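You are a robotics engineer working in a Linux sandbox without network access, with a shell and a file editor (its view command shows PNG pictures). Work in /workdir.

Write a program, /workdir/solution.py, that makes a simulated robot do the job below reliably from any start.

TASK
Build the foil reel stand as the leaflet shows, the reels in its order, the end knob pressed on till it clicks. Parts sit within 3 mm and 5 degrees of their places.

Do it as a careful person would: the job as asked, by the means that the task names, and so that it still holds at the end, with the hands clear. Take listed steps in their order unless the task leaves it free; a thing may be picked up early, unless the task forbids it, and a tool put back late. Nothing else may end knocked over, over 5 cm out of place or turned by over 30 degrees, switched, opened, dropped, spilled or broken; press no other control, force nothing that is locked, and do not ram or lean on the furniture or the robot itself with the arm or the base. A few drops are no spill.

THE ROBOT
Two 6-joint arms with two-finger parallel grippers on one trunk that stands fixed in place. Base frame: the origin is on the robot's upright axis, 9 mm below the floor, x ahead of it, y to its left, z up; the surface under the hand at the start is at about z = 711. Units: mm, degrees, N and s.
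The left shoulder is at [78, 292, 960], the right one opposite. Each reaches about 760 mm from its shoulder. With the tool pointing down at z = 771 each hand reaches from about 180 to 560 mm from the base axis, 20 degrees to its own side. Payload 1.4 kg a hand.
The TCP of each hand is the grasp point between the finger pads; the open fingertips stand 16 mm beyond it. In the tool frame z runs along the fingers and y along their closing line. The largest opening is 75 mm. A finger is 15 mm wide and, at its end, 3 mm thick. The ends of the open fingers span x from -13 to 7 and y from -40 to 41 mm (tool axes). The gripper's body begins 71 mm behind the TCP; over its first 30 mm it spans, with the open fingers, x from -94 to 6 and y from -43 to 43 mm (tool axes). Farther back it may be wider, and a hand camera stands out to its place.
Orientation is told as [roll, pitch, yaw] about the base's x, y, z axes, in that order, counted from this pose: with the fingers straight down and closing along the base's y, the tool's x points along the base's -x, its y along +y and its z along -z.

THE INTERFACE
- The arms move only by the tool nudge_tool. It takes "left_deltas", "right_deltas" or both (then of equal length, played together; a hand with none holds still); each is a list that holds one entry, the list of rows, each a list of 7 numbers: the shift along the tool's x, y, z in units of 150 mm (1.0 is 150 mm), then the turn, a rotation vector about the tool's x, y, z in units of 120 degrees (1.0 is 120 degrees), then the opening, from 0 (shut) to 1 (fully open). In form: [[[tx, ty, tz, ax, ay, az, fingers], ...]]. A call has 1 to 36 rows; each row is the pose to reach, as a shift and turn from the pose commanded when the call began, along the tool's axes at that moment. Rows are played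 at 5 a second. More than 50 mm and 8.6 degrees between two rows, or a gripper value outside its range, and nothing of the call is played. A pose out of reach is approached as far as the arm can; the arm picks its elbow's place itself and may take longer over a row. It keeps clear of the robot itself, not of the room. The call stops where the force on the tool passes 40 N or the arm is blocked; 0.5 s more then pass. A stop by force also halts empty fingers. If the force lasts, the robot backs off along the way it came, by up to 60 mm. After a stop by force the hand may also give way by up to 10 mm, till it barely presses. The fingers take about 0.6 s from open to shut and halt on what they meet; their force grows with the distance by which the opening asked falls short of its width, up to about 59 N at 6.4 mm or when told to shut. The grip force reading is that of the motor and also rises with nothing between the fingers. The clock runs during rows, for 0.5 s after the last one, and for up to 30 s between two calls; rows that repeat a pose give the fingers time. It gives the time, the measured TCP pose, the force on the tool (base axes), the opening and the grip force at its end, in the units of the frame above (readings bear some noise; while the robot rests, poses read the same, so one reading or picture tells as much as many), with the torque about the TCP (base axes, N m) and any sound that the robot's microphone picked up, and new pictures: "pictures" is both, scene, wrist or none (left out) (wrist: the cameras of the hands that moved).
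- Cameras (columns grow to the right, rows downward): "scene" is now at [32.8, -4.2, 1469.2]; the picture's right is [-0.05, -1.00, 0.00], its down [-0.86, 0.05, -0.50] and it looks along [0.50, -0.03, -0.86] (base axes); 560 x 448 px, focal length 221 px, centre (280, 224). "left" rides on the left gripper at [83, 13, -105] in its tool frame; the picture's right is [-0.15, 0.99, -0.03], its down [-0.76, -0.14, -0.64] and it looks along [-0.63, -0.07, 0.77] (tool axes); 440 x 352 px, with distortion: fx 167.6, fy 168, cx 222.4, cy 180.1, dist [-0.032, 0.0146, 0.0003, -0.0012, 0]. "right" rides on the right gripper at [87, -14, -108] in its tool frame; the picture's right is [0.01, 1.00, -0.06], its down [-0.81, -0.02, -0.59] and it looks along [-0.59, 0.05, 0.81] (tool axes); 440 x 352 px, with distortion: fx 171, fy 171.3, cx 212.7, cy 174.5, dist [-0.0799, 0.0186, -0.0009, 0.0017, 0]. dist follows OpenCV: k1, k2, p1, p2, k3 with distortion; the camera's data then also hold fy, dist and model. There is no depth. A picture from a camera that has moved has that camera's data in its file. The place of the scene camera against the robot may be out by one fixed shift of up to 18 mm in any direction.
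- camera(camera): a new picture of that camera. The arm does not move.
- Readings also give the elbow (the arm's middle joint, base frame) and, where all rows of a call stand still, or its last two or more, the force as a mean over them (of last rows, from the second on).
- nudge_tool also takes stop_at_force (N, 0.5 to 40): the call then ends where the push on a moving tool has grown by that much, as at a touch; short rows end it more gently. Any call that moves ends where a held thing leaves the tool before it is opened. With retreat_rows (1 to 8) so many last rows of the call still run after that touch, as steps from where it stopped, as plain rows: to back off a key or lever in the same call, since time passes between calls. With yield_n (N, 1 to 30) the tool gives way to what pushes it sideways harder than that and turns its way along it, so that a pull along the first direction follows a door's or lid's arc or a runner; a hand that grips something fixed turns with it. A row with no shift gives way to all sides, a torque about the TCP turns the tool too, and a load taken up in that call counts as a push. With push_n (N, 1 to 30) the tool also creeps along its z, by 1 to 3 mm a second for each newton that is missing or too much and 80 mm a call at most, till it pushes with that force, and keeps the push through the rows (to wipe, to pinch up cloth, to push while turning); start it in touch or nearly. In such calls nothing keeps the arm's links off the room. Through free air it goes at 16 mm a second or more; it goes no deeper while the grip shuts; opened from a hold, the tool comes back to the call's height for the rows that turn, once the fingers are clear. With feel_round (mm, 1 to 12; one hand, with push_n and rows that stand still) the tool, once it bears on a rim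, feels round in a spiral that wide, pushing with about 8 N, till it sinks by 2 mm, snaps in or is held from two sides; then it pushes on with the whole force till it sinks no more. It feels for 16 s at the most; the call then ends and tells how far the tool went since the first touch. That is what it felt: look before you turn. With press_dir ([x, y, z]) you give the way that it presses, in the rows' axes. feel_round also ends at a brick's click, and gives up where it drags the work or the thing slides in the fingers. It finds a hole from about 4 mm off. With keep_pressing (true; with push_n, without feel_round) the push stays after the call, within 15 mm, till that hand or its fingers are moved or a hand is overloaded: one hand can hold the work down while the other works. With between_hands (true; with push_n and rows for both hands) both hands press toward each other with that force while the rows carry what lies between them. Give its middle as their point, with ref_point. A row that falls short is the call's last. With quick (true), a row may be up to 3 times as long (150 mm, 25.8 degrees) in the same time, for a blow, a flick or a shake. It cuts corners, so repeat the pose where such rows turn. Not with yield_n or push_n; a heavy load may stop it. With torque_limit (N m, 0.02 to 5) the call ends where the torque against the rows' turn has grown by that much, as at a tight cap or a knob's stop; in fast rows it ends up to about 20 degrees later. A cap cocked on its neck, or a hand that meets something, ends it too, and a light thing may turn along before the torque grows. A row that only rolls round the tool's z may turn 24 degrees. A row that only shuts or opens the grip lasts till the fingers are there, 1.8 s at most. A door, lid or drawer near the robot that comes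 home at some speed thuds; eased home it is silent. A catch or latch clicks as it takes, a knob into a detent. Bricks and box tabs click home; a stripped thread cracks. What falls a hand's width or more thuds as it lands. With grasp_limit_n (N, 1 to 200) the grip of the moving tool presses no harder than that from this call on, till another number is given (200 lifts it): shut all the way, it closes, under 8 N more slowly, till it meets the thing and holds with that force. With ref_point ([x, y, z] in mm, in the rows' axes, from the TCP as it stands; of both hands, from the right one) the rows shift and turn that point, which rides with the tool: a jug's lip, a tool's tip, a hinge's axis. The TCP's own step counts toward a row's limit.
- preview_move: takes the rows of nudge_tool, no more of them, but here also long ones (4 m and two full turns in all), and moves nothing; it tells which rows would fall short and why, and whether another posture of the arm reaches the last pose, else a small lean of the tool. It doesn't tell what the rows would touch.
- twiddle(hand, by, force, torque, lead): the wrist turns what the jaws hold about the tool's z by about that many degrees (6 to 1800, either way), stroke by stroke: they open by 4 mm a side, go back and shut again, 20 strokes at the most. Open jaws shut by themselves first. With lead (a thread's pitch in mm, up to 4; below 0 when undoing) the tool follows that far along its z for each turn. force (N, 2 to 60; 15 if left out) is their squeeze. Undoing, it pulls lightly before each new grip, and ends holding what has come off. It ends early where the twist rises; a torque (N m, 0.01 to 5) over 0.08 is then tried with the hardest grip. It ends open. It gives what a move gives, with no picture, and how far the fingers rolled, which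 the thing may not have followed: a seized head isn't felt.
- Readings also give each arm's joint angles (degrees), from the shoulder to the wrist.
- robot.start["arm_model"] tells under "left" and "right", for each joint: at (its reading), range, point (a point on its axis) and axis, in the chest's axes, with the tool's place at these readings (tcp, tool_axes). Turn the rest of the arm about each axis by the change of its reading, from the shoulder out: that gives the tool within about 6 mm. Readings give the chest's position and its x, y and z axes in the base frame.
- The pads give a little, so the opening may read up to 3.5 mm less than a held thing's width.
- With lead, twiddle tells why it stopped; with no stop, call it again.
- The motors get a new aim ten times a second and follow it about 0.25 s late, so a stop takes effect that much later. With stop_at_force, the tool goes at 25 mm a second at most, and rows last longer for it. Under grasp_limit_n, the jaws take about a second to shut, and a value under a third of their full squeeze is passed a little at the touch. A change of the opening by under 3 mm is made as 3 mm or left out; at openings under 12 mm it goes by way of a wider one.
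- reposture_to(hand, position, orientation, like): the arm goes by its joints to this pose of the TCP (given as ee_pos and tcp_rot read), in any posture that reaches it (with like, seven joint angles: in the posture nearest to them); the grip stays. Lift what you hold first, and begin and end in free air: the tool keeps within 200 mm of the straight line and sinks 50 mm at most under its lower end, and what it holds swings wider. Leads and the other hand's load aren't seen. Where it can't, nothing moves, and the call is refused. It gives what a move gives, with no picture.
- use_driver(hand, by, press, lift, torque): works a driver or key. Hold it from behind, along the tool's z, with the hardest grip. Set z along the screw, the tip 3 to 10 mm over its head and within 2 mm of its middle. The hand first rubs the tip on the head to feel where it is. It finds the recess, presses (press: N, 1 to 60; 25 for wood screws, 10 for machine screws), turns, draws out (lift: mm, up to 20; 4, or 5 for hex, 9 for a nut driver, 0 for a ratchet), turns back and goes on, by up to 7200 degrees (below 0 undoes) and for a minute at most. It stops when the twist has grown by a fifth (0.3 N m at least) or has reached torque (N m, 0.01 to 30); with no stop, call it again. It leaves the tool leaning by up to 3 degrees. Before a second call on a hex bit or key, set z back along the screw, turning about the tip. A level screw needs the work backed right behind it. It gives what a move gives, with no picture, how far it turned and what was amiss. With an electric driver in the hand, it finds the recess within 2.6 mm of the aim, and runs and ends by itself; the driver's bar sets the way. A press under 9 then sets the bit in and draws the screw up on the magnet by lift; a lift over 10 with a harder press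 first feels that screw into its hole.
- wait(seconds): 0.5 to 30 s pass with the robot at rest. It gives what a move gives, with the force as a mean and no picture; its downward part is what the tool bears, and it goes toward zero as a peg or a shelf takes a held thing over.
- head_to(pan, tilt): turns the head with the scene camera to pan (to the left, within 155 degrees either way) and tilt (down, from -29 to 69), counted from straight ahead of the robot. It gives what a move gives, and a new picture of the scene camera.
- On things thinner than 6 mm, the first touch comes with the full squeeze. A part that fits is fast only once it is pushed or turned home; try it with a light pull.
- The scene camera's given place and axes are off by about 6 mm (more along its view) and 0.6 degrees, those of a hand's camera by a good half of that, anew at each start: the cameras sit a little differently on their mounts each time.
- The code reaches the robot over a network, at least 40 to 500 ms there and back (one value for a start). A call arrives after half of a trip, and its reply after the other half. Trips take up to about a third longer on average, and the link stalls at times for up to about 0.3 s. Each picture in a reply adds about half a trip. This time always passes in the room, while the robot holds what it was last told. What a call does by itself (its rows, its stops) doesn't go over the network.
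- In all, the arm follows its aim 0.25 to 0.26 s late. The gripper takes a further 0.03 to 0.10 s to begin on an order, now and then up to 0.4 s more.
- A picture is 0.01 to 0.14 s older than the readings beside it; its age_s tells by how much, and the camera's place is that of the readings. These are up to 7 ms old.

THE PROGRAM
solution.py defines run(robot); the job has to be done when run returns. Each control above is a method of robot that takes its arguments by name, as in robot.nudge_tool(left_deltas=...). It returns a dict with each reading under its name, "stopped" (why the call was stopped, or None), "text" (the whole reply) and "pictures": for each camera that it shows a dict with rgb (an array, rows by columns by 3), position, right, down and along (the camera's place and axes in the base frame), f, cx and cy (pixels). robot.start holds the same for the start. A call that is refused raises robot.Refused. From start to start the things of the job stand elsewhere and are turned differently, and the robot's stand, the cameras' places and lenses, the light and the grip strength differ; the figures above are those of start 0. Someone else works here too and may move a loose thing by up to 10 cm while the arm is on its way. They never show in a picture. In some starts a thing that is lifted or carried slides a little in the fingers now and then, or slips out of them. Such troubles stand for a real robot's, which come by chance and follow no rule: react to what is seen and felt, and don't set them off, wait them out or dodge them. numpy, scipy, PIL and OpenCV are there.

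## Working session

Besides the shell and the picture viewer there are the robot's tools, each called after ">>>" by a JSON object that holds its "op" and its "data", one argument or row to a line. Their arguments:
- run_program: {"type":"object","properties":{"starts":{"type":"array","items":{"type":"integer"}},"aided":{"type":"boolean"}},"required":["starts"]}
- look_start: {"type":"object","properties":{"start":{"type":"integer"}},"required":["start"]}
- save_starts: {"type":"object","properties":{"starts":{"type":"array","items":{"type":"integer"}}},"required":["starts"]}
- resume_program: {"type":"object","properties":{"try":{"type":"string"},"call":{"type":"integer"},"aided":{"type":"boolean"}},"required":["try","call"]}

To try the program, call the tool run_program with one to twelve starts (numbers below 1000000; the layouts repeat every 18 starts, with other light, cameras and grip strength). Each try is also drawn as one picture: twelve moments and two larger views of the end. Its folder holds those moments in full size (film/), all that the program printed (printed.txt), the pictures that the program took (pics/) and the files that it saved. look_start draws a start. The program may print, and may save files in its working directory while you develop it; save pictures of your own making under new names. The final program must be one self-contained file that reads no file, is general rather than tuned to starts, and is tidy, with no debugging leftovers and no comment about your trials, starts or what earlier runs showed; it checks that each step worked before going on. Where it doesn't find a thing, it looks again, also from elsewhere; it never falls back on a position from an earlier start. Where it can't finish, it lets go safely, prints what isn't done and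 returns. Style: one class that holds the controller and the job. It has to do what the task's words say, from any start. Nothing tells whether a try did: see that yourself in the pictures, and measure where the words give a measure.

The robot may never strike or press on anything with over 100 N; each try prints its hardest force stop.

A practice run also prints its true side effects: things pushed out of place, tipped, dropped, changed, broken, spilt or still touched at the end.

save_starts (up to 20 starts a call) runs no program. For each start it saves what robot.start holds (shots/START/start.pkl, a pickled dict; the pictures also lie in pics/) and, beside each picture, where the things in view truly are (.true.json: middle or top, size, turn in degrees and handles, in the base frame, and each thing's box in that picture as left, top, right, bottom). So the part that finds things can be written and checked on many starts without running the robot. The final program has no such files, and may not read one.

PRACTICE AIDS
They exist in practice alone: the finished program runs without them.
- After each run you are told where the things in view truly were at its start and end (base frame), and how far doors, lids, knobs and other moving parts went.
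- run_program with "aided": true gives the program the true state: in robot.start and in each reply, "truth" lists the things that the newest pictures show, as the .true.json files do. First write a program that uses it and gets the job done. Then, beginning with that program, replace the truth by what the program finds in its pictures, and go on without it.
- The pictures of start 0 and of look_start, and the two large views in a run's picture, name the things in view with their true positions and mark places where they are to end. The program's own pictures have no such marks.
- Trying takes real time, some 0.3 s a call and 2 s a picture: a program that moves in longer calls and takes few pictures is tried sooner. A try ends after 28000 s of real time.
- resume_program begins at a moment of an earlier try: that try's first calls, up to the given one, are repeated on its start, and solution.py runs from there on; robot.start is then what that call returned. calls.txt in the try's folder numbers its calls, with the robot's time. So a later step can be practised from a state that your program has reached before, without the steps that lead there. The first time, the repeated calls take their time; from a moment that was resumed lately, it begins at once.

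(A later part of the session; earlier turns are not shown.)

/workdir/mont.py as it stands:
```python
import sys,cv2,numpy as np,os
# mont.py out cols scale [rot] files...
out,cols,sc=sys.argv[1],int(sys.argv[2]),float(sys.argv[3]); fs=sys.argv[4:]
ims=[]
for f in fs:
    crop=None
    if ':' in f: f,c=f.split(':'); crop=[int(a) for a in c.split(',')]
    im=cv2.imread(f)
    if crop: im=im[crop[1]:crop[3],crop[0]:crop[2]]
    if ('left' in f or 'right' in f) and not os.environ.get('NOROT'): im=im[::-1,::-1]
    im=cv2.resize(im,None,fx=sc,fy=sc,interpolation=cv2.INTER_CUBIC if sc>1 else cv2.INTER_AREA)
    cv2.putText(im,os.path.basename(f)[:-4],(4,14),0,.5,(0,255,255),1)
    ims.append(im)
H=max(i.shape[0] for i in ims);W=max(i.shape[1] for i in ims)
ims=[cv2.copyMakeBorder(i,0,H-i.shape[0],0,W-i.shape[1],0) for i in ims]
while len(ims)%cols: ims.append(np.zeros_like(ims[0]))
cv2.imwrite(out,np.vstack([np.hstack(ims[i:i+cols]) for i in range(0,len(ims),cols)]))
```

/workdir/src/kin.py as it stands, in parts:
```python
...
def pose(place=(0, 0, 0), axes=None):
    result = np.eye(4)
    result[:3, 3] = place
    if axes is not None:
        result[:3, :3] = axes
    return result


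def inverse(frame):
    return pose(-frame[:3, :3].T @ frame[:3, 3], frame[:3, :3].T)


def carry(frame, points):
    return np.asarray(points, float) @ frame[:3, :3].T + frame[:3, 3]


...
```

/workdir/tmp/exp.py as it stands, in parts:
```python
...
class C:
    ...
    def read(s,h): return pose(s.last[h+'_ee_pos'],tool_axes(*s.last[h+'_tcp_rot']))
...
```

>>> {"op": "run_program", "data": {
  "starts": [17],
  "aided": true
}}

```text
start 17: the program ran to its end; ended at 108 s after 63 calls; force stops 0; side effects: none; picture: runs/004_start17/film.png
truly, at the start (base frame, mm): reel stand base middle [499.0, -58.0, 707.0], turned -80.0 degrees; stand cheek middle [466.0, 203.0, 750.0], turned -90.0 degrees; stand cheek middle [468.0, 136.0, 750.0], turned -92.0 degrees; copper foil reel middle [312.0, 118.0, 726.0], turned -114.0 degrees; silver foil reel middle [311.0, 242.0, 726.0], turned 85.0 degrees; red foil reel middle [312.0, 56.0, 726.0], turned -114.0 degrees; dark foil reel middle [311.0, 180.0, 726.0], turned -118.0 degrees; steel spindle middle [285.0, -280.0, 713.0], turned -1.0 degrees; top bar middle [417.0, -330.0, 701.0], turned -16.0 degrees; blue end knob middle [283.0, -77.0, 709.0], turned -90.0 degrees; leaflet middle [692.0, -127.0, 834.0], turned -92.0 degrees
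truly, at the end (base frame, mm): reel stand base middle [494.0, -52.0, 707.0], turned -78.0 degrees; stand cheek middle [466.0, 203.0, 750.0], turned -90.0 degrees; stand cheek middle [468.0, 136.0, 750.0], turned -92.0 degrees; copper foil reel middle [312.0, 118.0, 726.0], turned -114.0 degrees; silver foil reel middle [311.0, 242.0, 726.0], turned 85.0 degrees; red foil reel middle [312.0, 56.0, 726.0], turned -114.0 degrees; dark foil reel middle [311.0, 180.0, 726.0], turned -118.0 degrees; steel spindle middle [285.0, -280.0, 713.0], turned -1.0 degrees; top bar middle [420.0, -428.0, 701.0], turned -17.0 degrees; blue end knob middle [283.0, -77.0, 709.0], turned -90.0 degrees; leaflet middle [692.0, -127.0, 834.0], turned -92.0 degrees
19.1]
56 right [ 400. -200.  672.] [ 3.5  1.9 34.6] [ 0.64 -5.49 -0.88  6.7   1.3   0.57] None [-4.4, -0.6, 24.2]
57 right [ 400. -200.  664.] [ 3.5  2.1 41.3] [ 0.64 -6.59 -0.95  8.27  1.2   0.47] None [-5.7, -0.6, 28.4]
time: 100.2
left_ee_pos: [298.6, 351.7, 930.5]
left_tcp_rot: [0.6, -8.6, 0.8]
left_force: [2.9, -0.6, 0.8]
left_mean force: [2.68, 0.17, 1.11]
left_ft_torque: [0.03, 0.05, 0.08]
left_finger_gap: 75.0
left_gripper_force: 0.0
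left_joint angles: [-11.0, -3.5, 0.0, 118.4, 56.6, 89.1, -10.1]
left_elbow: [64.1, 301.1, 1224.1]
right_ee_pos: [403.5, -197.9, 705.3]
right_tcp_rot: [-1.3, -9.6, 0.2]
right_force: [-5.7, -0.6, 28.4]
right_mean force: [-5.15, -0.54, 28.86]
right_ft_torque: [-0.11, 0.24, -0.1]
right_finger_gap: 0.0
right_gripper_force: 40.5
right_joint angles: [16.4, 44.8, 0.0, 110.5, 15.8, 93.9, 16.0]
right_elbow: [257.9, -241.9, 1146.9]
right joints allow a turn about the tool's z of: [100.0, -140.0]
chest position: [-0.4, 0.2, 960.0]
chest axes: [[1.0, 0.0, 0.0004], [0.0, 1.0, -0.0002], [-0.0004, 0.0002, 1.0]]
head pan, tilt: [-4.1, 63.2]
58 right [ 400. -200.  760.] [-1.2  0.2 -8.3] [ 0.54  1.42  0.05 -0.94  1.1   0.37] None [1.6, 1.8, -2.8]
59 right [ 400. -200.  670.] [ 5.   2.3 40.7] [ 0.64 -6.96  0.2   6.    1.3   0.47] stopped in row 4 (right hand): the force on the tool changed by as much as was asked; the commanded pose now lies on the row's line, as far along as the tool got [1.4, -0.6, 5.5]
time: 105.6
left_ee_pos: [298.5, 351.8, 930.5]
left_tcp_rot: [0.8, -8.5, 0.8]
left_force: [-0.5, -0.4, -0.4]
left_ft_torque: [-0.01, 0.04, -0.03]
left_finger_gap: 75.0
left_gripper_force: 0.0
left_joint angles: [-11.0, -3.5, 0.0, 118.4, 56.6, 89.3, -10.1]
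left_elbow: [64.1, 301.1, 1224.1]
right_ee_pos: [405.0, -197.7, 710.7]
right_tcp_rot: [-0.9, -11.1, 0.2]
right_force: [1.4, -0.6, 5.5]
right_ft_torque: [0.01, 0.02, -0.02]
right_finger_gap: 0.0
right_gripper_force: 40.7
right_joint angles: [16.4, 43.3, 0.0, 111.9, 14.4, 94.0, 16.0]
right_elbow: [252.9, -243.0, 1151.9]
right joints allow a turn about the tool's z of: [100.0, -140.0]
chest position: [-0.1, -0.0, 960.0]
chest axes: [[1.0, 0.0, 0.0001], [0.0, 1.0, -0.0001], [-0.0001, 0.0001, 1.0]]
head pan, tilt: [-4.1, 63.2]
stopped in row 4 (right hand): the force on the tool changed by as much as was asked; the commanded pose now lies on the row's line, as far along as the tool got
60 right [ 400. -200.  760.] [-2.8  0.5 27.1] [ 0.74 -3.68 -1.65  6.16  1.3   0.37] None [-0.4, 0.5, -2.0]
```

```bash
cd /workdir; grep -E '^[0-9]+ |^\{|SKIP' runs/004_start17/printed.txt | cut -c1-700; ls runs/004_start17/pics/*.png | xargs -n1 basename | tr '\n' ' '
```

```text
1 left [300. 350. 930.] [-7.7  0.2  1.4] [ 0.22  1.01 -1.14  2.94  1.62  2.75] None [2.7, 0.6, 0.4]
2 right [ 300. -380.  930.] [-4.8 -0.6 -0.5] [ 0.15  1.6  -1.34  2.28  1.39  2.4 ] None [2.9, -1.2, 0.0]
{'stopped': None, 'text': 'every row is in reach', 'every row is in reach': '', 'truth': [{'name': 'reel stand base', 'centre': [499.0, -58.0, 707.0], 'size': [201.0, 105.0, 29.0], 'yaw': -80.0, 'tilt': 0, 'foot_top_z': [693.0, 721.0]}, {'name': 'stand cheek', 'centre': [466.0, 203.0, 750.0], 'size': [15.0, 54.0, 107.0], 'yaw': -90.0, 'tilt': 0, 'foot_top_z': [696.0, 804.0]}, {'name': 'stand cheek', 'centre': [468.0, 136.0, 750.0], 'size': [15.0, 54.0, 107.0], 'yaw': -92.0, 'tilt': 0, 'foot_top_z': [696.0, 804.0]}, {'name': 'copper foil reel', 'centre': [312.0, 118.0, 726.0], 'size': [54.0, 54.0, 29.0], 'yaw': -114.0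, 'tilt': 90, 'foot_top_z': [699.0, 752.0]}, {'name': 'silver foil reel', 'c
{'stopped': None, 'text': 'right hand would fall short: row 2 (row 2: joint 4 at its end (1 is at the shoulder); short by 231.0 mm and 0.0 degrees; no clear posture reaches the last pose from here)', 'right hand would fall short': 'row 2 (row 2: joint 4 at its end (1 is at the shoulder); short by 231.0 mm and 0.0 degrees; no clear posture reaches the last pose from here)', 'truth': [{'name': 'reel stand base', 'centre': [499.0, -58.0, 707.0], 'size': [201.0, 105.0, 29.0], 'yaw': -80.0, 'tilt': 0, 'foot_top_z': [693.0, 721.0]}, {'name': 'stand cheek', 'centre': [466.0, 203.0, 750.0], 'size': [15.0, 54.0, 107.0], 'yaw': -90.0, 'tilt': 0, 'foot_top_z': [696.0, 804.0]}, {'name': 'stand cheek', '
{'stopped': None, 'text': "right hand would fall short: row 2 (row 2: the arm would meet the robot's body; short by 86.0 mm and 0.0 degrees; no clear posture reaches the last pose from here; it does with the tool turned by [0.0, 15.0, 0.0] degrees about the base axes)", 'right hand would fall short': "row 2 (row 2: the arm would meet the robot's body; short by 86.0 mm and 0.0 degrees; no clear posture reaches the last pose from here; it does with the tool turned by [0.0, 15.0, 0.0] degrees about the base axes)", 'truth': [{'name': 'reel stand base', 'centre': [499.0, -58.0, 707.0], 'size': [201.0, 105.0, 29.0], 'yaw': -80.0, 'tilt': 0, 'foot_top_z': [693.0, 721.0]}, {'name': 'stand cheek', '
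3 right [ 450. -160.  830.] [ 0.7 -5.4  3.4] [-0.4  -1.3   1.52 -1.22  1.07  0.77] None [-5.0, -1.0, -0.1]
4 right [500. -70. 745.] [1.6 0.6 7.4] [-0.31 -2.07  2.27 -1.73 -1.13 -0.66] None [-5.5, -3.2, 0.3]
SKIP [515, -120, 735] (0, 0, 10) [20.63 81.74 27.16 71.1  90.   10.63]
5 right [ 520. -130.  735.] [ 9.4  6.3 11.6] [ 0.57 -0.82 -1.04 -0.55  0.98  0.79] None [0.1, 0.9, 1.5]
6 right [ 520. -130.  730.] [ 2.3 -5.2  6. ] [-0.14 -0.38 -1.08  1.6   1.63  1.02] None [2.8, -1.2, 3.9]
7 right [490. -10. 745.] [1.7 5.3 8.4] [-0.04 -1.27  0.63 -0.53 -1.28 -0.78] None [-5.6, -3.8, 0.9]
8 right [470.  60. 770.] [ -1.6  -8.6 -18.1] [-0.15  2.34 -1.16  1.31  1.35 -0.74] None [6.2, 3.8, -1.3]
9 right [468. 110. 770.] [ 1.7  1.5 11.4] [-0.08 -1.72  1.3  -0.74 -0.32 -0.68] None [-4.7, -4.1, 0.8]
10 right [470. -60. 800.] [  1.1  -0.4 -12.1] [ 0.32  2.06 -1.22 -0.08  1.36  0.92] None [4.4, 2.4, -1.8]
11 right [ 380. -320.  745.] [1.5 4.2 4.1] [ 0.25 -1.58  1.45 -1.32 -1.15 -0.7 ] None [-4.0, 0.8, 1.2]
12 right [ 420. -330.  745.] [-6.3 -2.5 -9.1] [-0.59  1.95 -0.84  0.98 -0.4   0.71] None [3.1, -0.1, -1.2]
13 right [ 320. -280.  770.] [-2.9 -1.  -2.9] [-0.36  1.46 -1.    1.34 -0.5  -0.66] None [3.2, -1.1, -2.0]
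14 right [ 320. -200.  750.] [-6.7 -1.1  3.1] [-0.11 -1.07  0.98  0.69 -0.7  -0.61] None [-2.6, -0.6, 2.0]
15 right [ 320. -360.  750.] [-7.7  4.1 -2.1] [ 0.36  0.21  0.64  0.55 -0.2   0.66] None [-0.9, 1.3, -1.2]
16 right [320. -77. 750.] [1.5 1.9 6.3] [-0.26 -1.54  0.81 -0.77 -1.   -0.76] None [-2.7, -2.9, 0.1]
17 right [283. -57. 745.] [ 0.7 -8.9 -6.6] [-0.6   1.65 -0.66  1.    1.23  0.86] None [3.1, 2.0, -1.2]
18 right [283. -57. 725.] [ -9.3 -19.1  -5.5] [-0.07 -0.26 -0.19  5.55  3.28  1.45] None [-1.5, -4.0, 8.8]
19 right [312. -20. 750.] [ 7.6 -3.5  3.6] [-0.71 -0.85  0.4  -0.69  0.96 -0.51] None [-1.5, -1.6, 0.9]
20 right [312.  50. 745.] [-0.3  1.   8.7] [-0.27 -1.67  1.36 -1.01 -1.23 -0.62] None [-1.7, -3.8, 0.3]
21 right [312. -20. 780.] [ 5.   3.9 -5.1] [ 0.29  1.68 -1.26 -0.76  1.06  0.69] None [1.7, 2.8, -1.9]
22 right [ 400. -200.  800.] [-1.8  5.   3.5] [ 0.44 -1.36  1.28 -1.08 -1.1  -0.53] None [-3.8, -0.9, 0.4]
23 right [ 400. -200.  800.] [-2.4  5.1  3. ] [ 0.44 -1.06  0.88 -0.58 -1.   -0.53] None [-3.1, -0.6, 0.3]
24 right [ 400. -200.  800.] [-2.3  5.   3.1] [ 0.44 -1.06  0.88 -0.58 -1.1  -0.53] None [-3.3, -0.1, 1.4]
25 right [ 399.64 -198.85  799.31] [-1.94  3.65  3.59] [ 0.24 -1.36  1.18 -0.88 -1.2  -0.83] None [-4.3, -0.8, 0.7]
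26 right [ 399.28 -197.7   798.62] [-2.08  2.9   3.78] [ 0.04 -1.36  1.18 -0.78 -1.4  -0.93] None [-3.8, -0.4, -0.3]
27 right [ 398.91 -196.56  797.93] [-1.71  2.26  4.47] [-0.16 -1.66  1.48 -1.08 -1.3  -0.73] None [-3.2, -1.1, 0.8]
28 right [ 398.53 -195.41  797.25] [-0.73  0.61  3.25] [-0.36 -1.16  0.98 -0.78 -1.1  -0.43] None [-2.8, -1.6, 0.2]
29 right [ 398.15 -194.27  796.57] [-0.25 -0.83  3.83] [-0.66 -1.46  1.28 -1.08 -1.2  -0.53] None [-3.1, -1.6, 0.8]
30 right [ 397.77 -193.14  795.89] [-1.37 -1.56  3.71] [-0.76 -1.46  1.38 -0.88 -1.5  -0.83] None [-3.8, -1.6, -0.4]
31 right [ 397.37 -192.    795.21] [-0.17 -0.3   3.79] [-0.46 -1.36  1.08 -0.78 -1.1  -0.53] None [-3.2, -1.7, 0.5]
32 right [ 396.98 -190.87  794.53] [-0.38 -0.73  4.57] [-0.56 -1.56  1.38 -0.98 -1.3  -0.63] None [-2.9, -2.1, 0.6]
33 right [ 396.17 -188.61  793.19] [-1.07 -0.89  3.01] [-0.66 -1.36  1.38 -0.98 -1.4  -0.53] None [-3.1, -2.4, 0.1]
34 right [ 394.78 -184.87  790.97] [0.22 0.17 3.13] [-0.56 -1.16  1.08 -0.98 -1.3  -0.83] None [-4.1, -1.1, 0.5]
35 right [ 393.34 -181.16  788.77] [-0.64 -0.34  3.43] [-0.56 -1.26  1.08 -0.78 -1.3  -0.63] None [-3.4, -1.5, 0.5]
36 right [ 394.07 -183.01  789.87] [-0.97  1.31  2.43] [-0.06 -0.76  0.58 -0.28 -0.8  -0.13] None [-1.5, -1.4, 0.5]
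37 right [ 394.78 -184.87  790.97] [-1.28  2.17  1.43] [ 0.24 -0.36  0.08  0.12 -0.3   0.27] None [-0.1, -0.2, 0.2]
38 right [ 395.49 -186.74  792.07] [-1.29  3.04  0.53] [ 0.54  0.14 -0.42  0.62  0.2   0.77] None [-0.9, -0.3, -0.1]
39 right [ 396.17 -188.61  793.19] [-1.07  3.21 -0.19] [ 0.74  0.64 -0.92  1.02  0.6   0.97] None [2.0, 2.1, -0.6]
40 right [ 396.85 -190.49  794.31] [-0.65  1.89 -1.81] [ 0.64  1.04 -1.22  1.32  1.    0.97] None [1.8, 1.6, 0.4]
41 right [ 397.51 -192.38  795.43] [-3.31 -0.12 -5.93] [ 0.54  1.54 -0.72  0.92  1.1   0.77] None [3.1, 2.5, -1.1]
42 right [ 398.15 -194.27  796.57] [-4.05  0.07 -8.37] [ 0.74  1.94 -0.82  0.92  1.3   0.97] None [4.0, 2.1, -1.1]
43 right [ 398.78 -196.18  797.7 ] [-4.28 -0.22 -8.2 ] [ 0.54  1.94 -0.82  1.02  1.    0.67] None [2.9, 2.0, -1.0]
44 right [ 399.4  -198.08  798.85] [-3.9   0.18 -8.25] [ 0.74  1.84 -0.72  0.82  1.3   0.57] None [3.3, 1.6, -0.1]
45 right [ 400. -200.  800.] [-3.5  0.1 -8.1] [ 0.74  2.04 -1.02  1.12  1.4   0.87] None [3.0, 0.8, -1.9]
46 right [ 400. -200.  800.] [-3.6  0.2 -8.1] [ 0.74  2.04 -1.02  1.12  1.3   0.87] None [2.1, 2.2, -1.5]
47 right [ 400. -200.  800.] [-3.6  0.2 -8.1] [ 0.74  2.04 -1.02  1.12  1.3   0.87] None [2.0, 1.4, -1.5]
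48 right [ 400. -200.  800.] [-3.6  0.2 -8.1] [ 0.74  2.04 -1.02  1.12  1.3   0.87] None [2.6, 1.7, -1.3]
49 right [ 400. -200.  730.] [4.  2.  7.9] [ 0.64 -1.09 -0.52  0.94  1.3   0.77] None [0.3, 1.3, 1.1]
50 right [ 400. -200.  720.] [4.5 2.1 9.1] [ 0.64 -1.26 -0.6   1.19  1.3   0.87] None [-0.2, 0.3, 1.7]
51 right [ 400. -200.  712.] [4.4 2.1 8.8] [ 0.64 -1.22 -0.6   1.16  1.3   0.87] None [0.0, -0.1, 2.0]
52 right [ 400. -200.  704.] [3.9 1.9 8.2] [ 0.64 -1.11 -0.45  1.09  1.3   0.77] None [-0.5, 0.0, 2.6]
53 right [ 400. -200.  696.] [ 3.4  2.  13.2] [ 0.64 -2.12 -0.34  2.    1.3   0.77] None [-2.1, -0.3, 5.0]
54 right [ 400. -200.  688.] [ 3.4  2.  20.5] [ 0.64 -3.36 -0.18  3.17  1.3   0.77] None [-3.8, 0.4, 12.2]
55 right [ 400. -200.  680.] [ 3.6  1.6 27.5] [ 0.64 -4.42 -0.46  4.8   1.3   0.67] None [-4.3, -0.3, 19.1]
56 right [ 400. -200.  672.] [ 3.5  1.9 34.6] [ 0.64 -5.49 -0.88  6.7   1.3   0.57] None [-4.4, -0.6, 24.2]
57 right [ 400. -200.  664.] [ 3.5  2.1 41.3] [ 0.64 -6.59 -0.95  8.27  1.2   0.47] None [-5.7, -0.6, 28.4]
58 right [ 400. -200.  760.] [-1.2  0.2 -8.3] [ 0.54  1.42  0.05 -0.94  1.1   0.37] None [1.6, 1.8, -2.8]
59 right [ 400. -200.  670.] [ 5.   2.3 40.7] [ 0.64 -6.96  0.2   6.    1.3   0.47] stopped in row 4 (right hand): the force on the tool changed by as much as was asked; the commanded pose now lies on the row's line, as far along as the tool got [1.4, -0.6, 5.5]
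60 right [ 400. -200.  760.] [-2.8  0.5 27.1] [ 0.74 -3.68 -1.65  6.16  1.3   0.37] None [-0.4, 0.5, -2.0]
000_left.png 000_right.png 000_scene.png 006_right.png 008_right.png 009_right.png 011_right.png 012_right.png 013_right.png 015_right.png 017_right.png 019_right.png 020_right.png 022_right.png 023_right.png 024_right.png 026_right.png 027_right.png 030_right.png 032_right.png 034_right.png 035_right.png 
```

```bash
cd /workdir; P=runs/004_start17/pics; python3 mont.py tmp/a.png 4 1.1 $(ls $P/*_right.png | tail -n +2)
```

```text
(no output)
```

View /workdir/tmp/a.png

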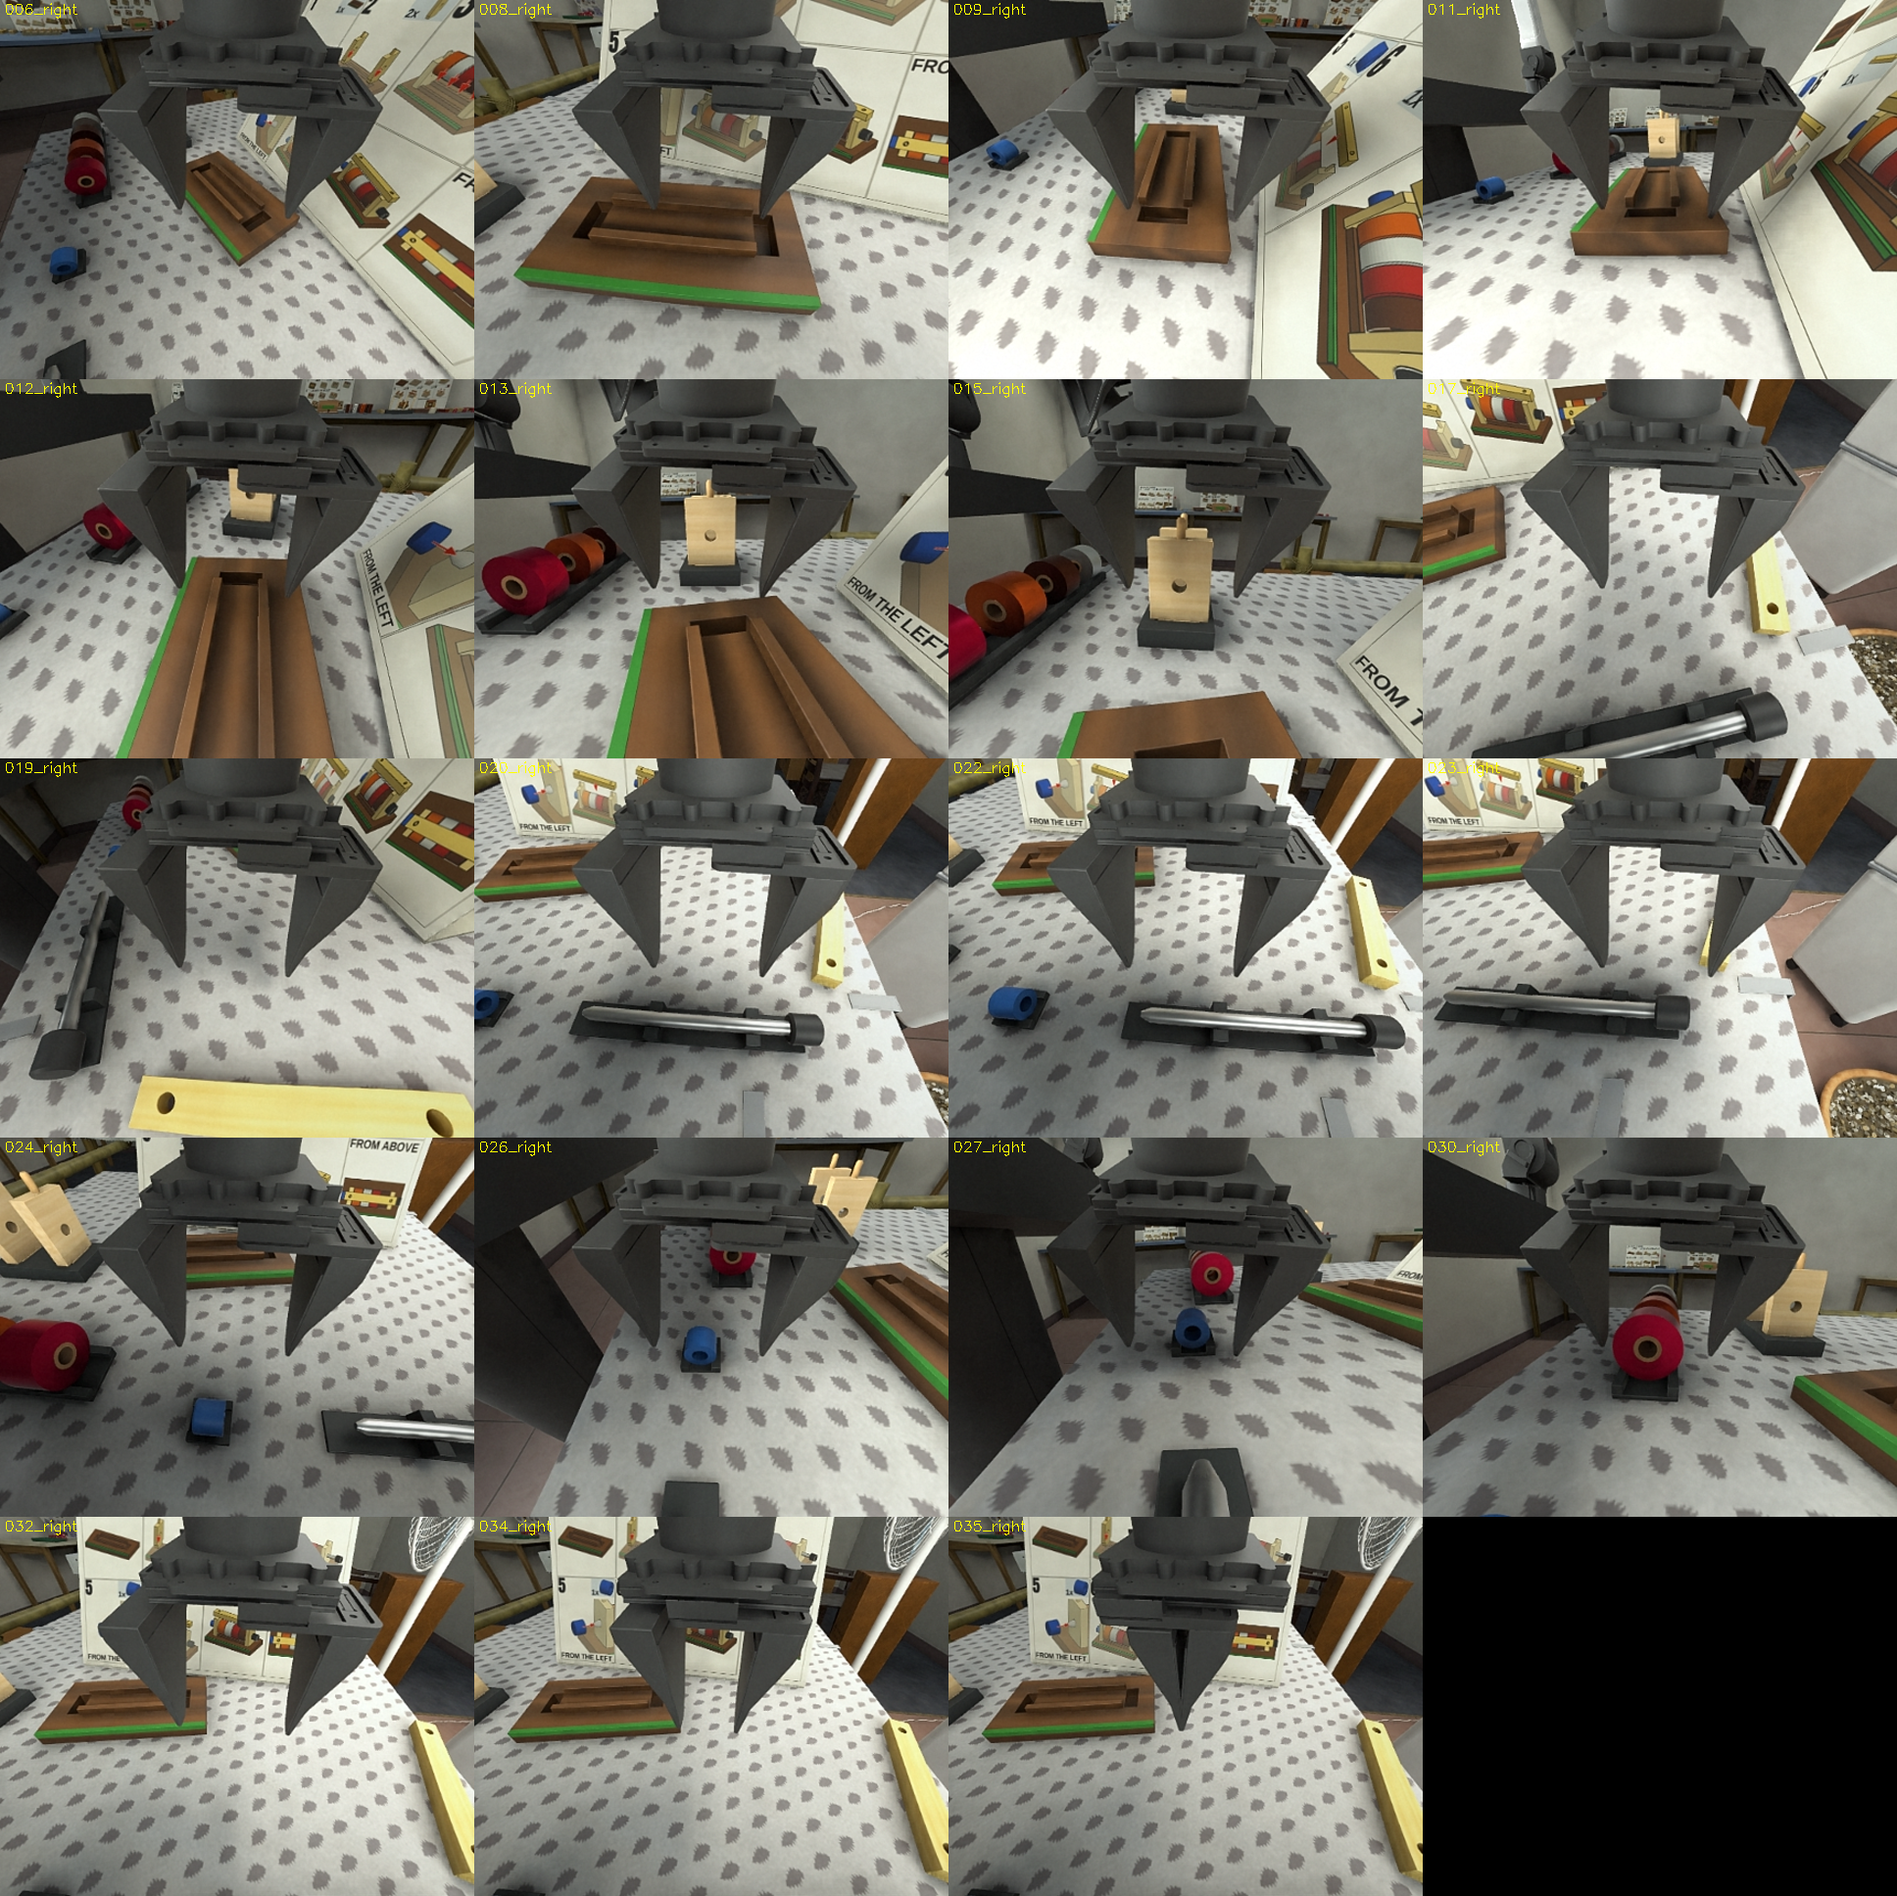

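```bash
cd /workdir; cat > src/cam.py <<'EOF'

# Cameras. A camera's frame has x to the picture's right, y down and z along its view.
def view_of(picture):
    """A picture with its lens and the pose that the robot gives for its camera."""
    u, _, vt = np.linalg.svd(np.array([picture['right'], picture['down'], picture['along']], float).T)
    dist = picture.get('dist')
    view = SimpleNamespace(
        rgb=np.asarray(picture['rgb'], np.float32), given=pose(picture['position'], u @ vt),
        focal=np.array([picture['f'], picture.get('fy', picture['f'])]), centre=np.array([picture['cx'], picture['cy']]) - 0.5,
        dist=np.zeros(5) if dist is None else np.asarray(dist, float))
    view.pose = view.given.copy()
    view.size = np.array(view.rgb.shape[1::-1])
    corners = rays(view, np.array([[0, 0], [1, 0], [0, 1], [1, 1]]) * view.size)
    view.widest = 1.05 * (corners[:, :2] ** 2).sum(1).max()
    return view


def rays(view, pixels):
    """Directions, in the camera's frame and with z = 1, of these pixels."""
    matrix = np.array([[view.focal[0], 0, view.centre[0]], [0, view.focal[1], view.centre[1]], [0, 0, 1]])
    flat = cv2.undistortPointsIter(np.asarray(pixels, float).reshape(-1, 1, 2), matrix, view.dist, None, None, (1, 20, 0))
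    return np.c_[flat.reshape(-1, 2), np.ones(len(flat))]


def pixels_of(view, local):
    """Pixels of points given in the camera's frame; far outside the picture for those out of view."""
    depth = np.maximum(local[..., 2], 1e-3)
    x, y = local[..., 0] / depth, local[..., 1] / depth
    k1, k2, p1, p2, k3 = view.dist
    out = x * x + y * y > view.widest
    x, y = np.where(out, 0, x), np.where(out, 0, y)
    r = x * x + y * y
    gain = 1 + r * (k1 + r * (k2 + r * k3))
    bent = np.stack([x * gain + 2 * p1 * x * y + p2 * (r + 2 * x * x), y * gain + p1 * (r + 2 * y * y) + 2 * p2 * x * y], -1)
    return np.where(out[..., None], -1000.0, bent * view.focal + view.centre)


def project(view, points):
    return pixels_of(view, carry(inverse(view.pose), points))


def in_picture(view, pixels, margin=0.0):
    return ((pixels >= margin) & (pixels <= view.size - 1 - margin)).all(-1)


def on_level(camera, directions, height=0.0):
    """Where rays given in a camera's frame meet the level plane at this height."""
    d = directions @ camera[:3, :3].T
    return camera[:3, 3] + d * ((height - camera[2, 3]) / np.minimum(d[..., 2:], -1e-3))


def sample(image, pixels):
    pixels = np.asarray(pixels, np.float32)
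    grid = pixels if pixels.ndim == 3 else pixels.reshape(1, -1, 2)
    values = cv2.remap(image, grid[..., 0], grid[..., 1], cv2.INTER_LINEAR, borderMode=cv2.BORDER_REPLICATE)
    return values.reshape(pixels.shape[:-1] + image.shape[2:])


def from_above(view, low, high, step, height=0.0):
    """The picture laid out on a level plane: colours, where they are seen, and the points."""
    x, y = np.meshgrid(np.arange(low[0], high[0], step), np.arange(low[1], high[1], step), indexing='ij')
    points = np.stack([x, y, np.full(x.shape, height)], -1)
    pixels = project(view, points)
    return sample(view.rgb, pixels), in_picture(view, pixels, 1), points


def blur(image, sigma):
    return cv2.GaussianBlur(image, (0, 0), sigma)

EOF
sed -i '1i from types import SimpleNamespace\n' src/kin.py
cat > lib.py <<'EOF'
import pickle,json,glob,os,sys,time
for f in os.environ.get('PARTS','kin cam dots parts fit find leaf plan job').split():
    p=f'/workdir/src/{f}.py'
    if os.path.exists(p): exec(compile(open(p).read(),p,'exec'))
np.set_printoptions(precision=2,suppress=True,linewidth=170)
def save(n,im): cv2.imwrite('/workdir/tmp/'+n+'.png',np.clip(im,0,255).astype(np.uint8)[...,::-1] if im.ndim==3 else np.clip(im,0,255).astype(np.uint8))
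EOF
cat > tmp/k.py <<'EOF'
from lib import *
L=pickle.load(open('runs/003_start17/log.pkl','rb')); L2=pickle.load(open('runs/004_start17/log.pkl','rb'))
v=view_of(L[1]['pictures']['scene'])
a,m,_=from_above(v,(150,-550),(800,400),1,693)
v=view_of(L2[22]['pictures']['right'])
b,m,_=from_above(v,(150,-550),(800,400),1,693)
save('a',np.vstack([a[::-1,::-1],(b*m[...,None])[::-1,::-1]]))
EOF
PYTHONPATH=. python3 tmp/k.py
```

```text
Traceback (most recent call last):
  File "/workdir/tmp/k.py", line 1, in <module>
    from lib import *
  File "/workdir/lib.py", line 4, in <module>
    if os.path.exists(p): exec(compile(open(p).read(),p,'exec'))
                          ~~~~^^^^^^^^^^^^^^^^^^^^^^^^^^^^^^^^^^
  File "/workdir/src/kin.py", line 4, in <module>
    import cv2
ModuleNotFoundError: No module named 'cv2'
```

View /workdir/tmp/a.png

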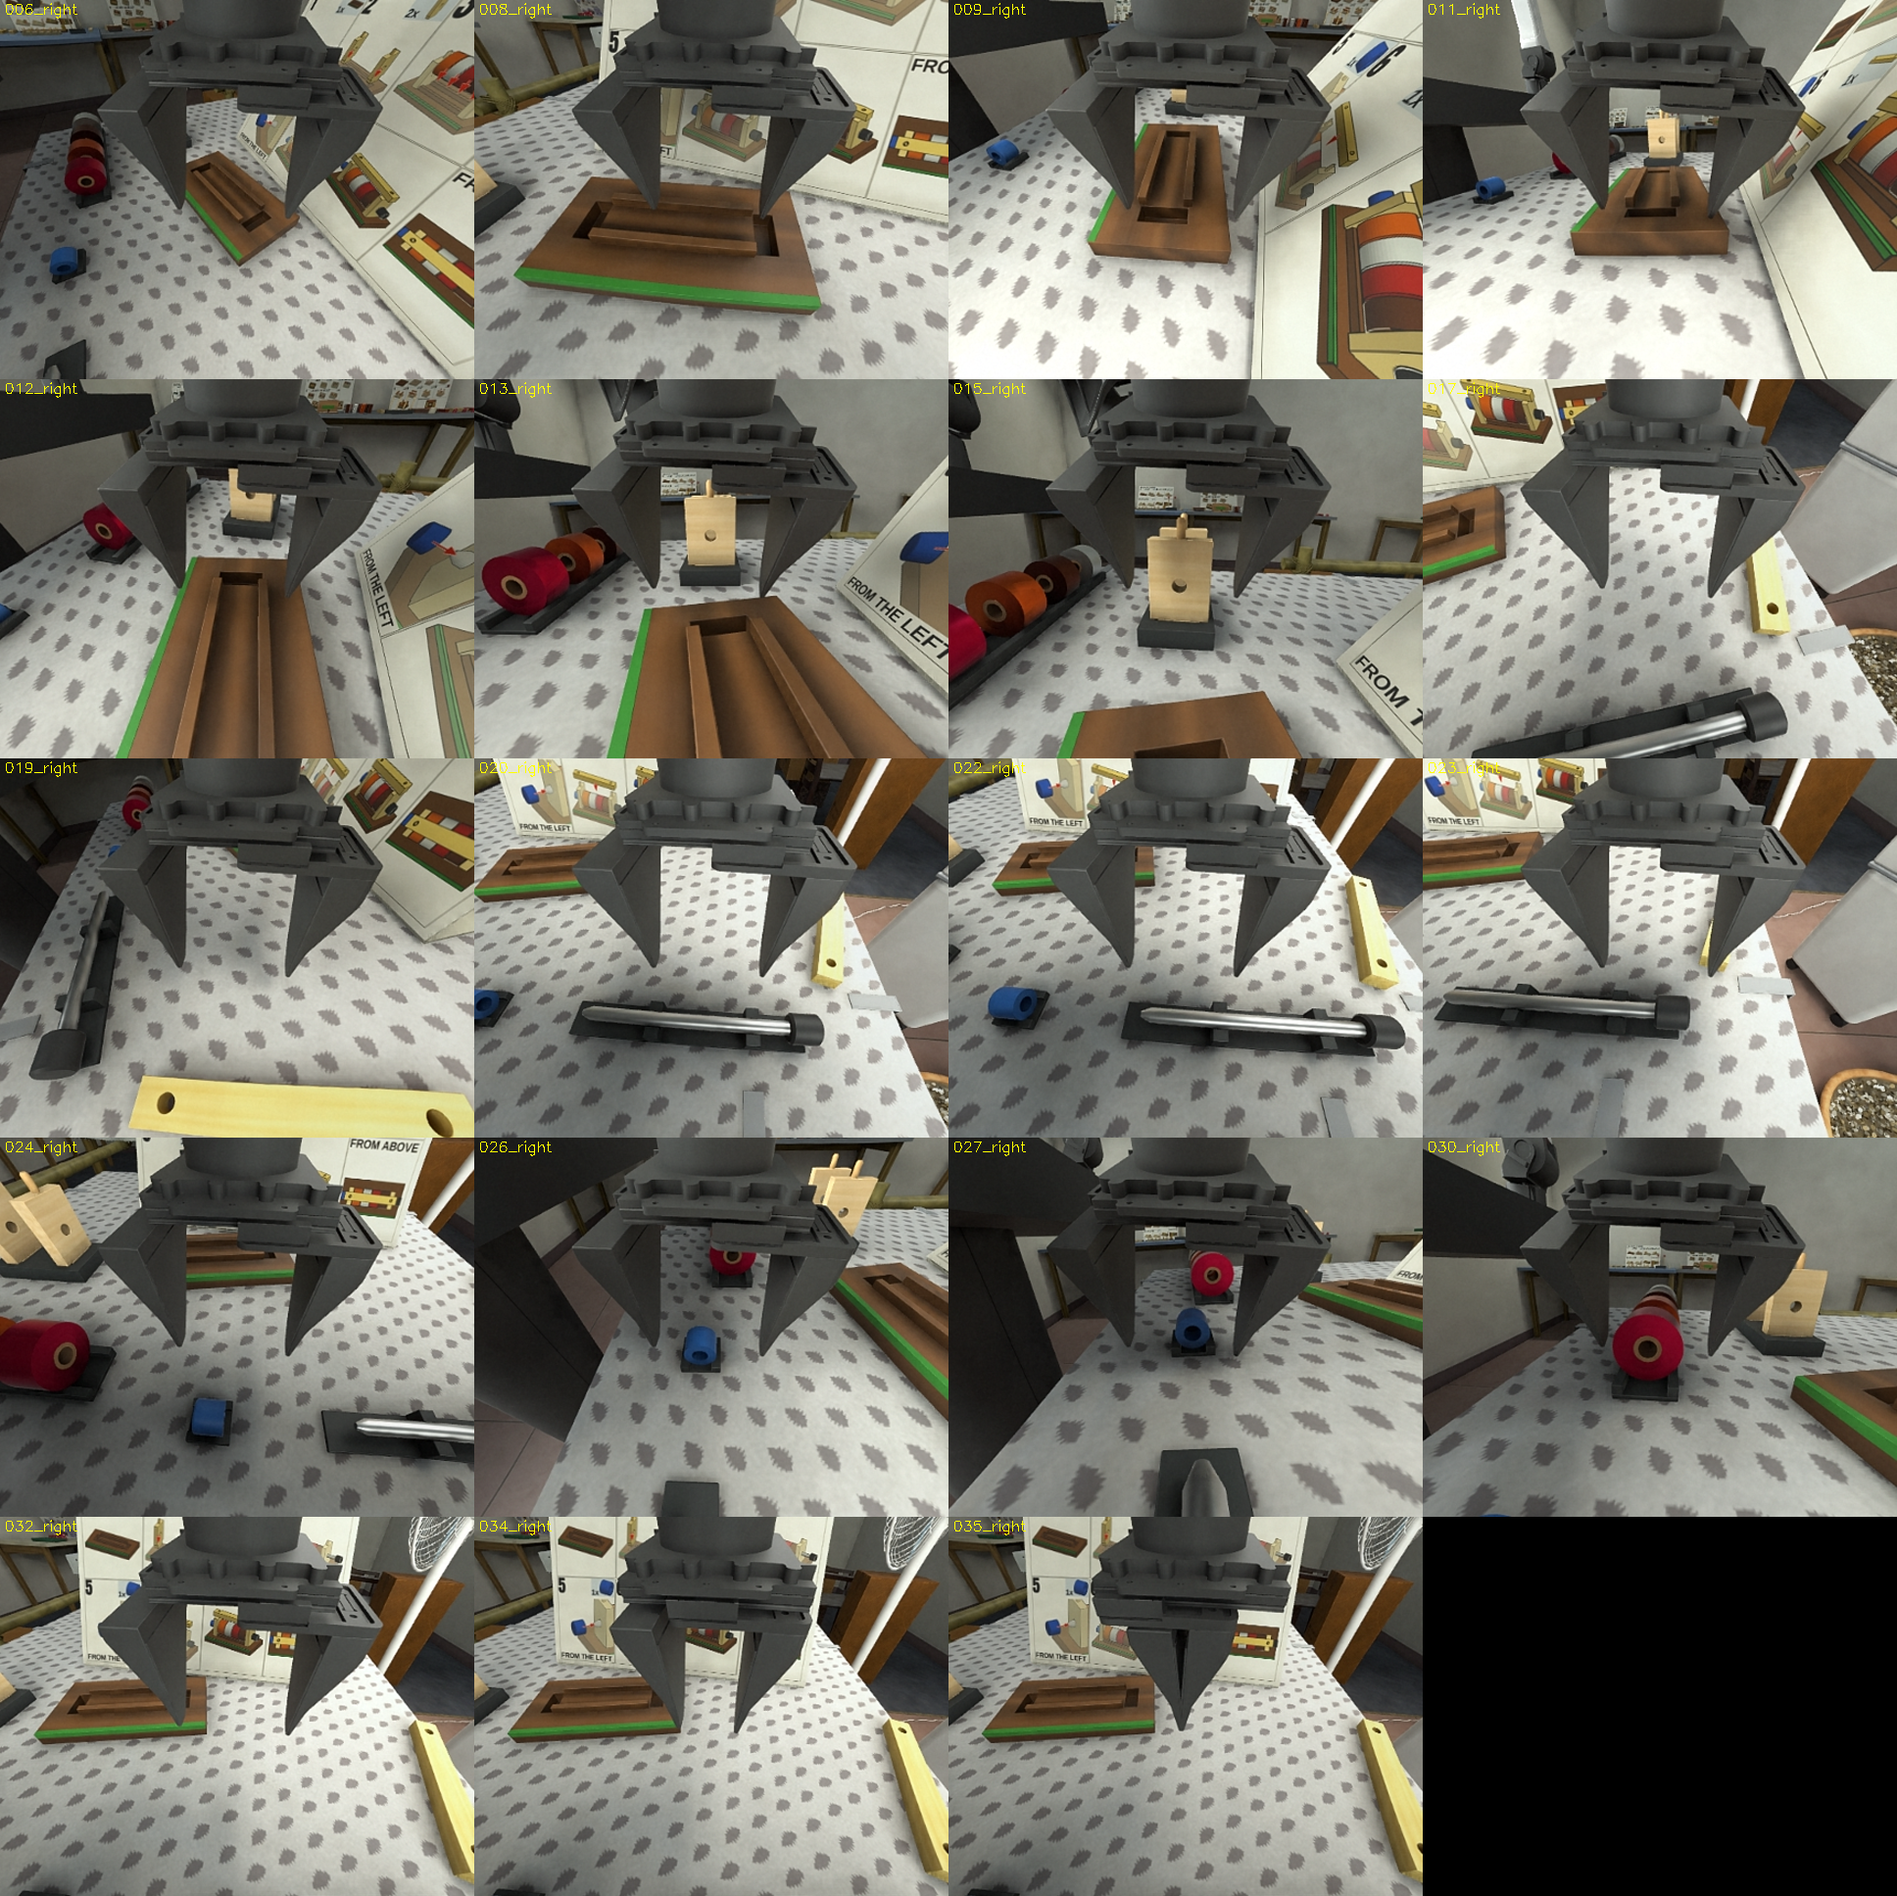

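```bash
cd /workdir; echo $PYTHONPATH; printf '#!/bin/bash\ncd /workdir; OPENBLAS_NUM_THREADS=1 PYTHONPATH=/workdir:$PYTHONPATH exec python3 "$@"\n' > py; chmod +x py; ./py tmp/k.py && echo ok
```

```text
ok
```

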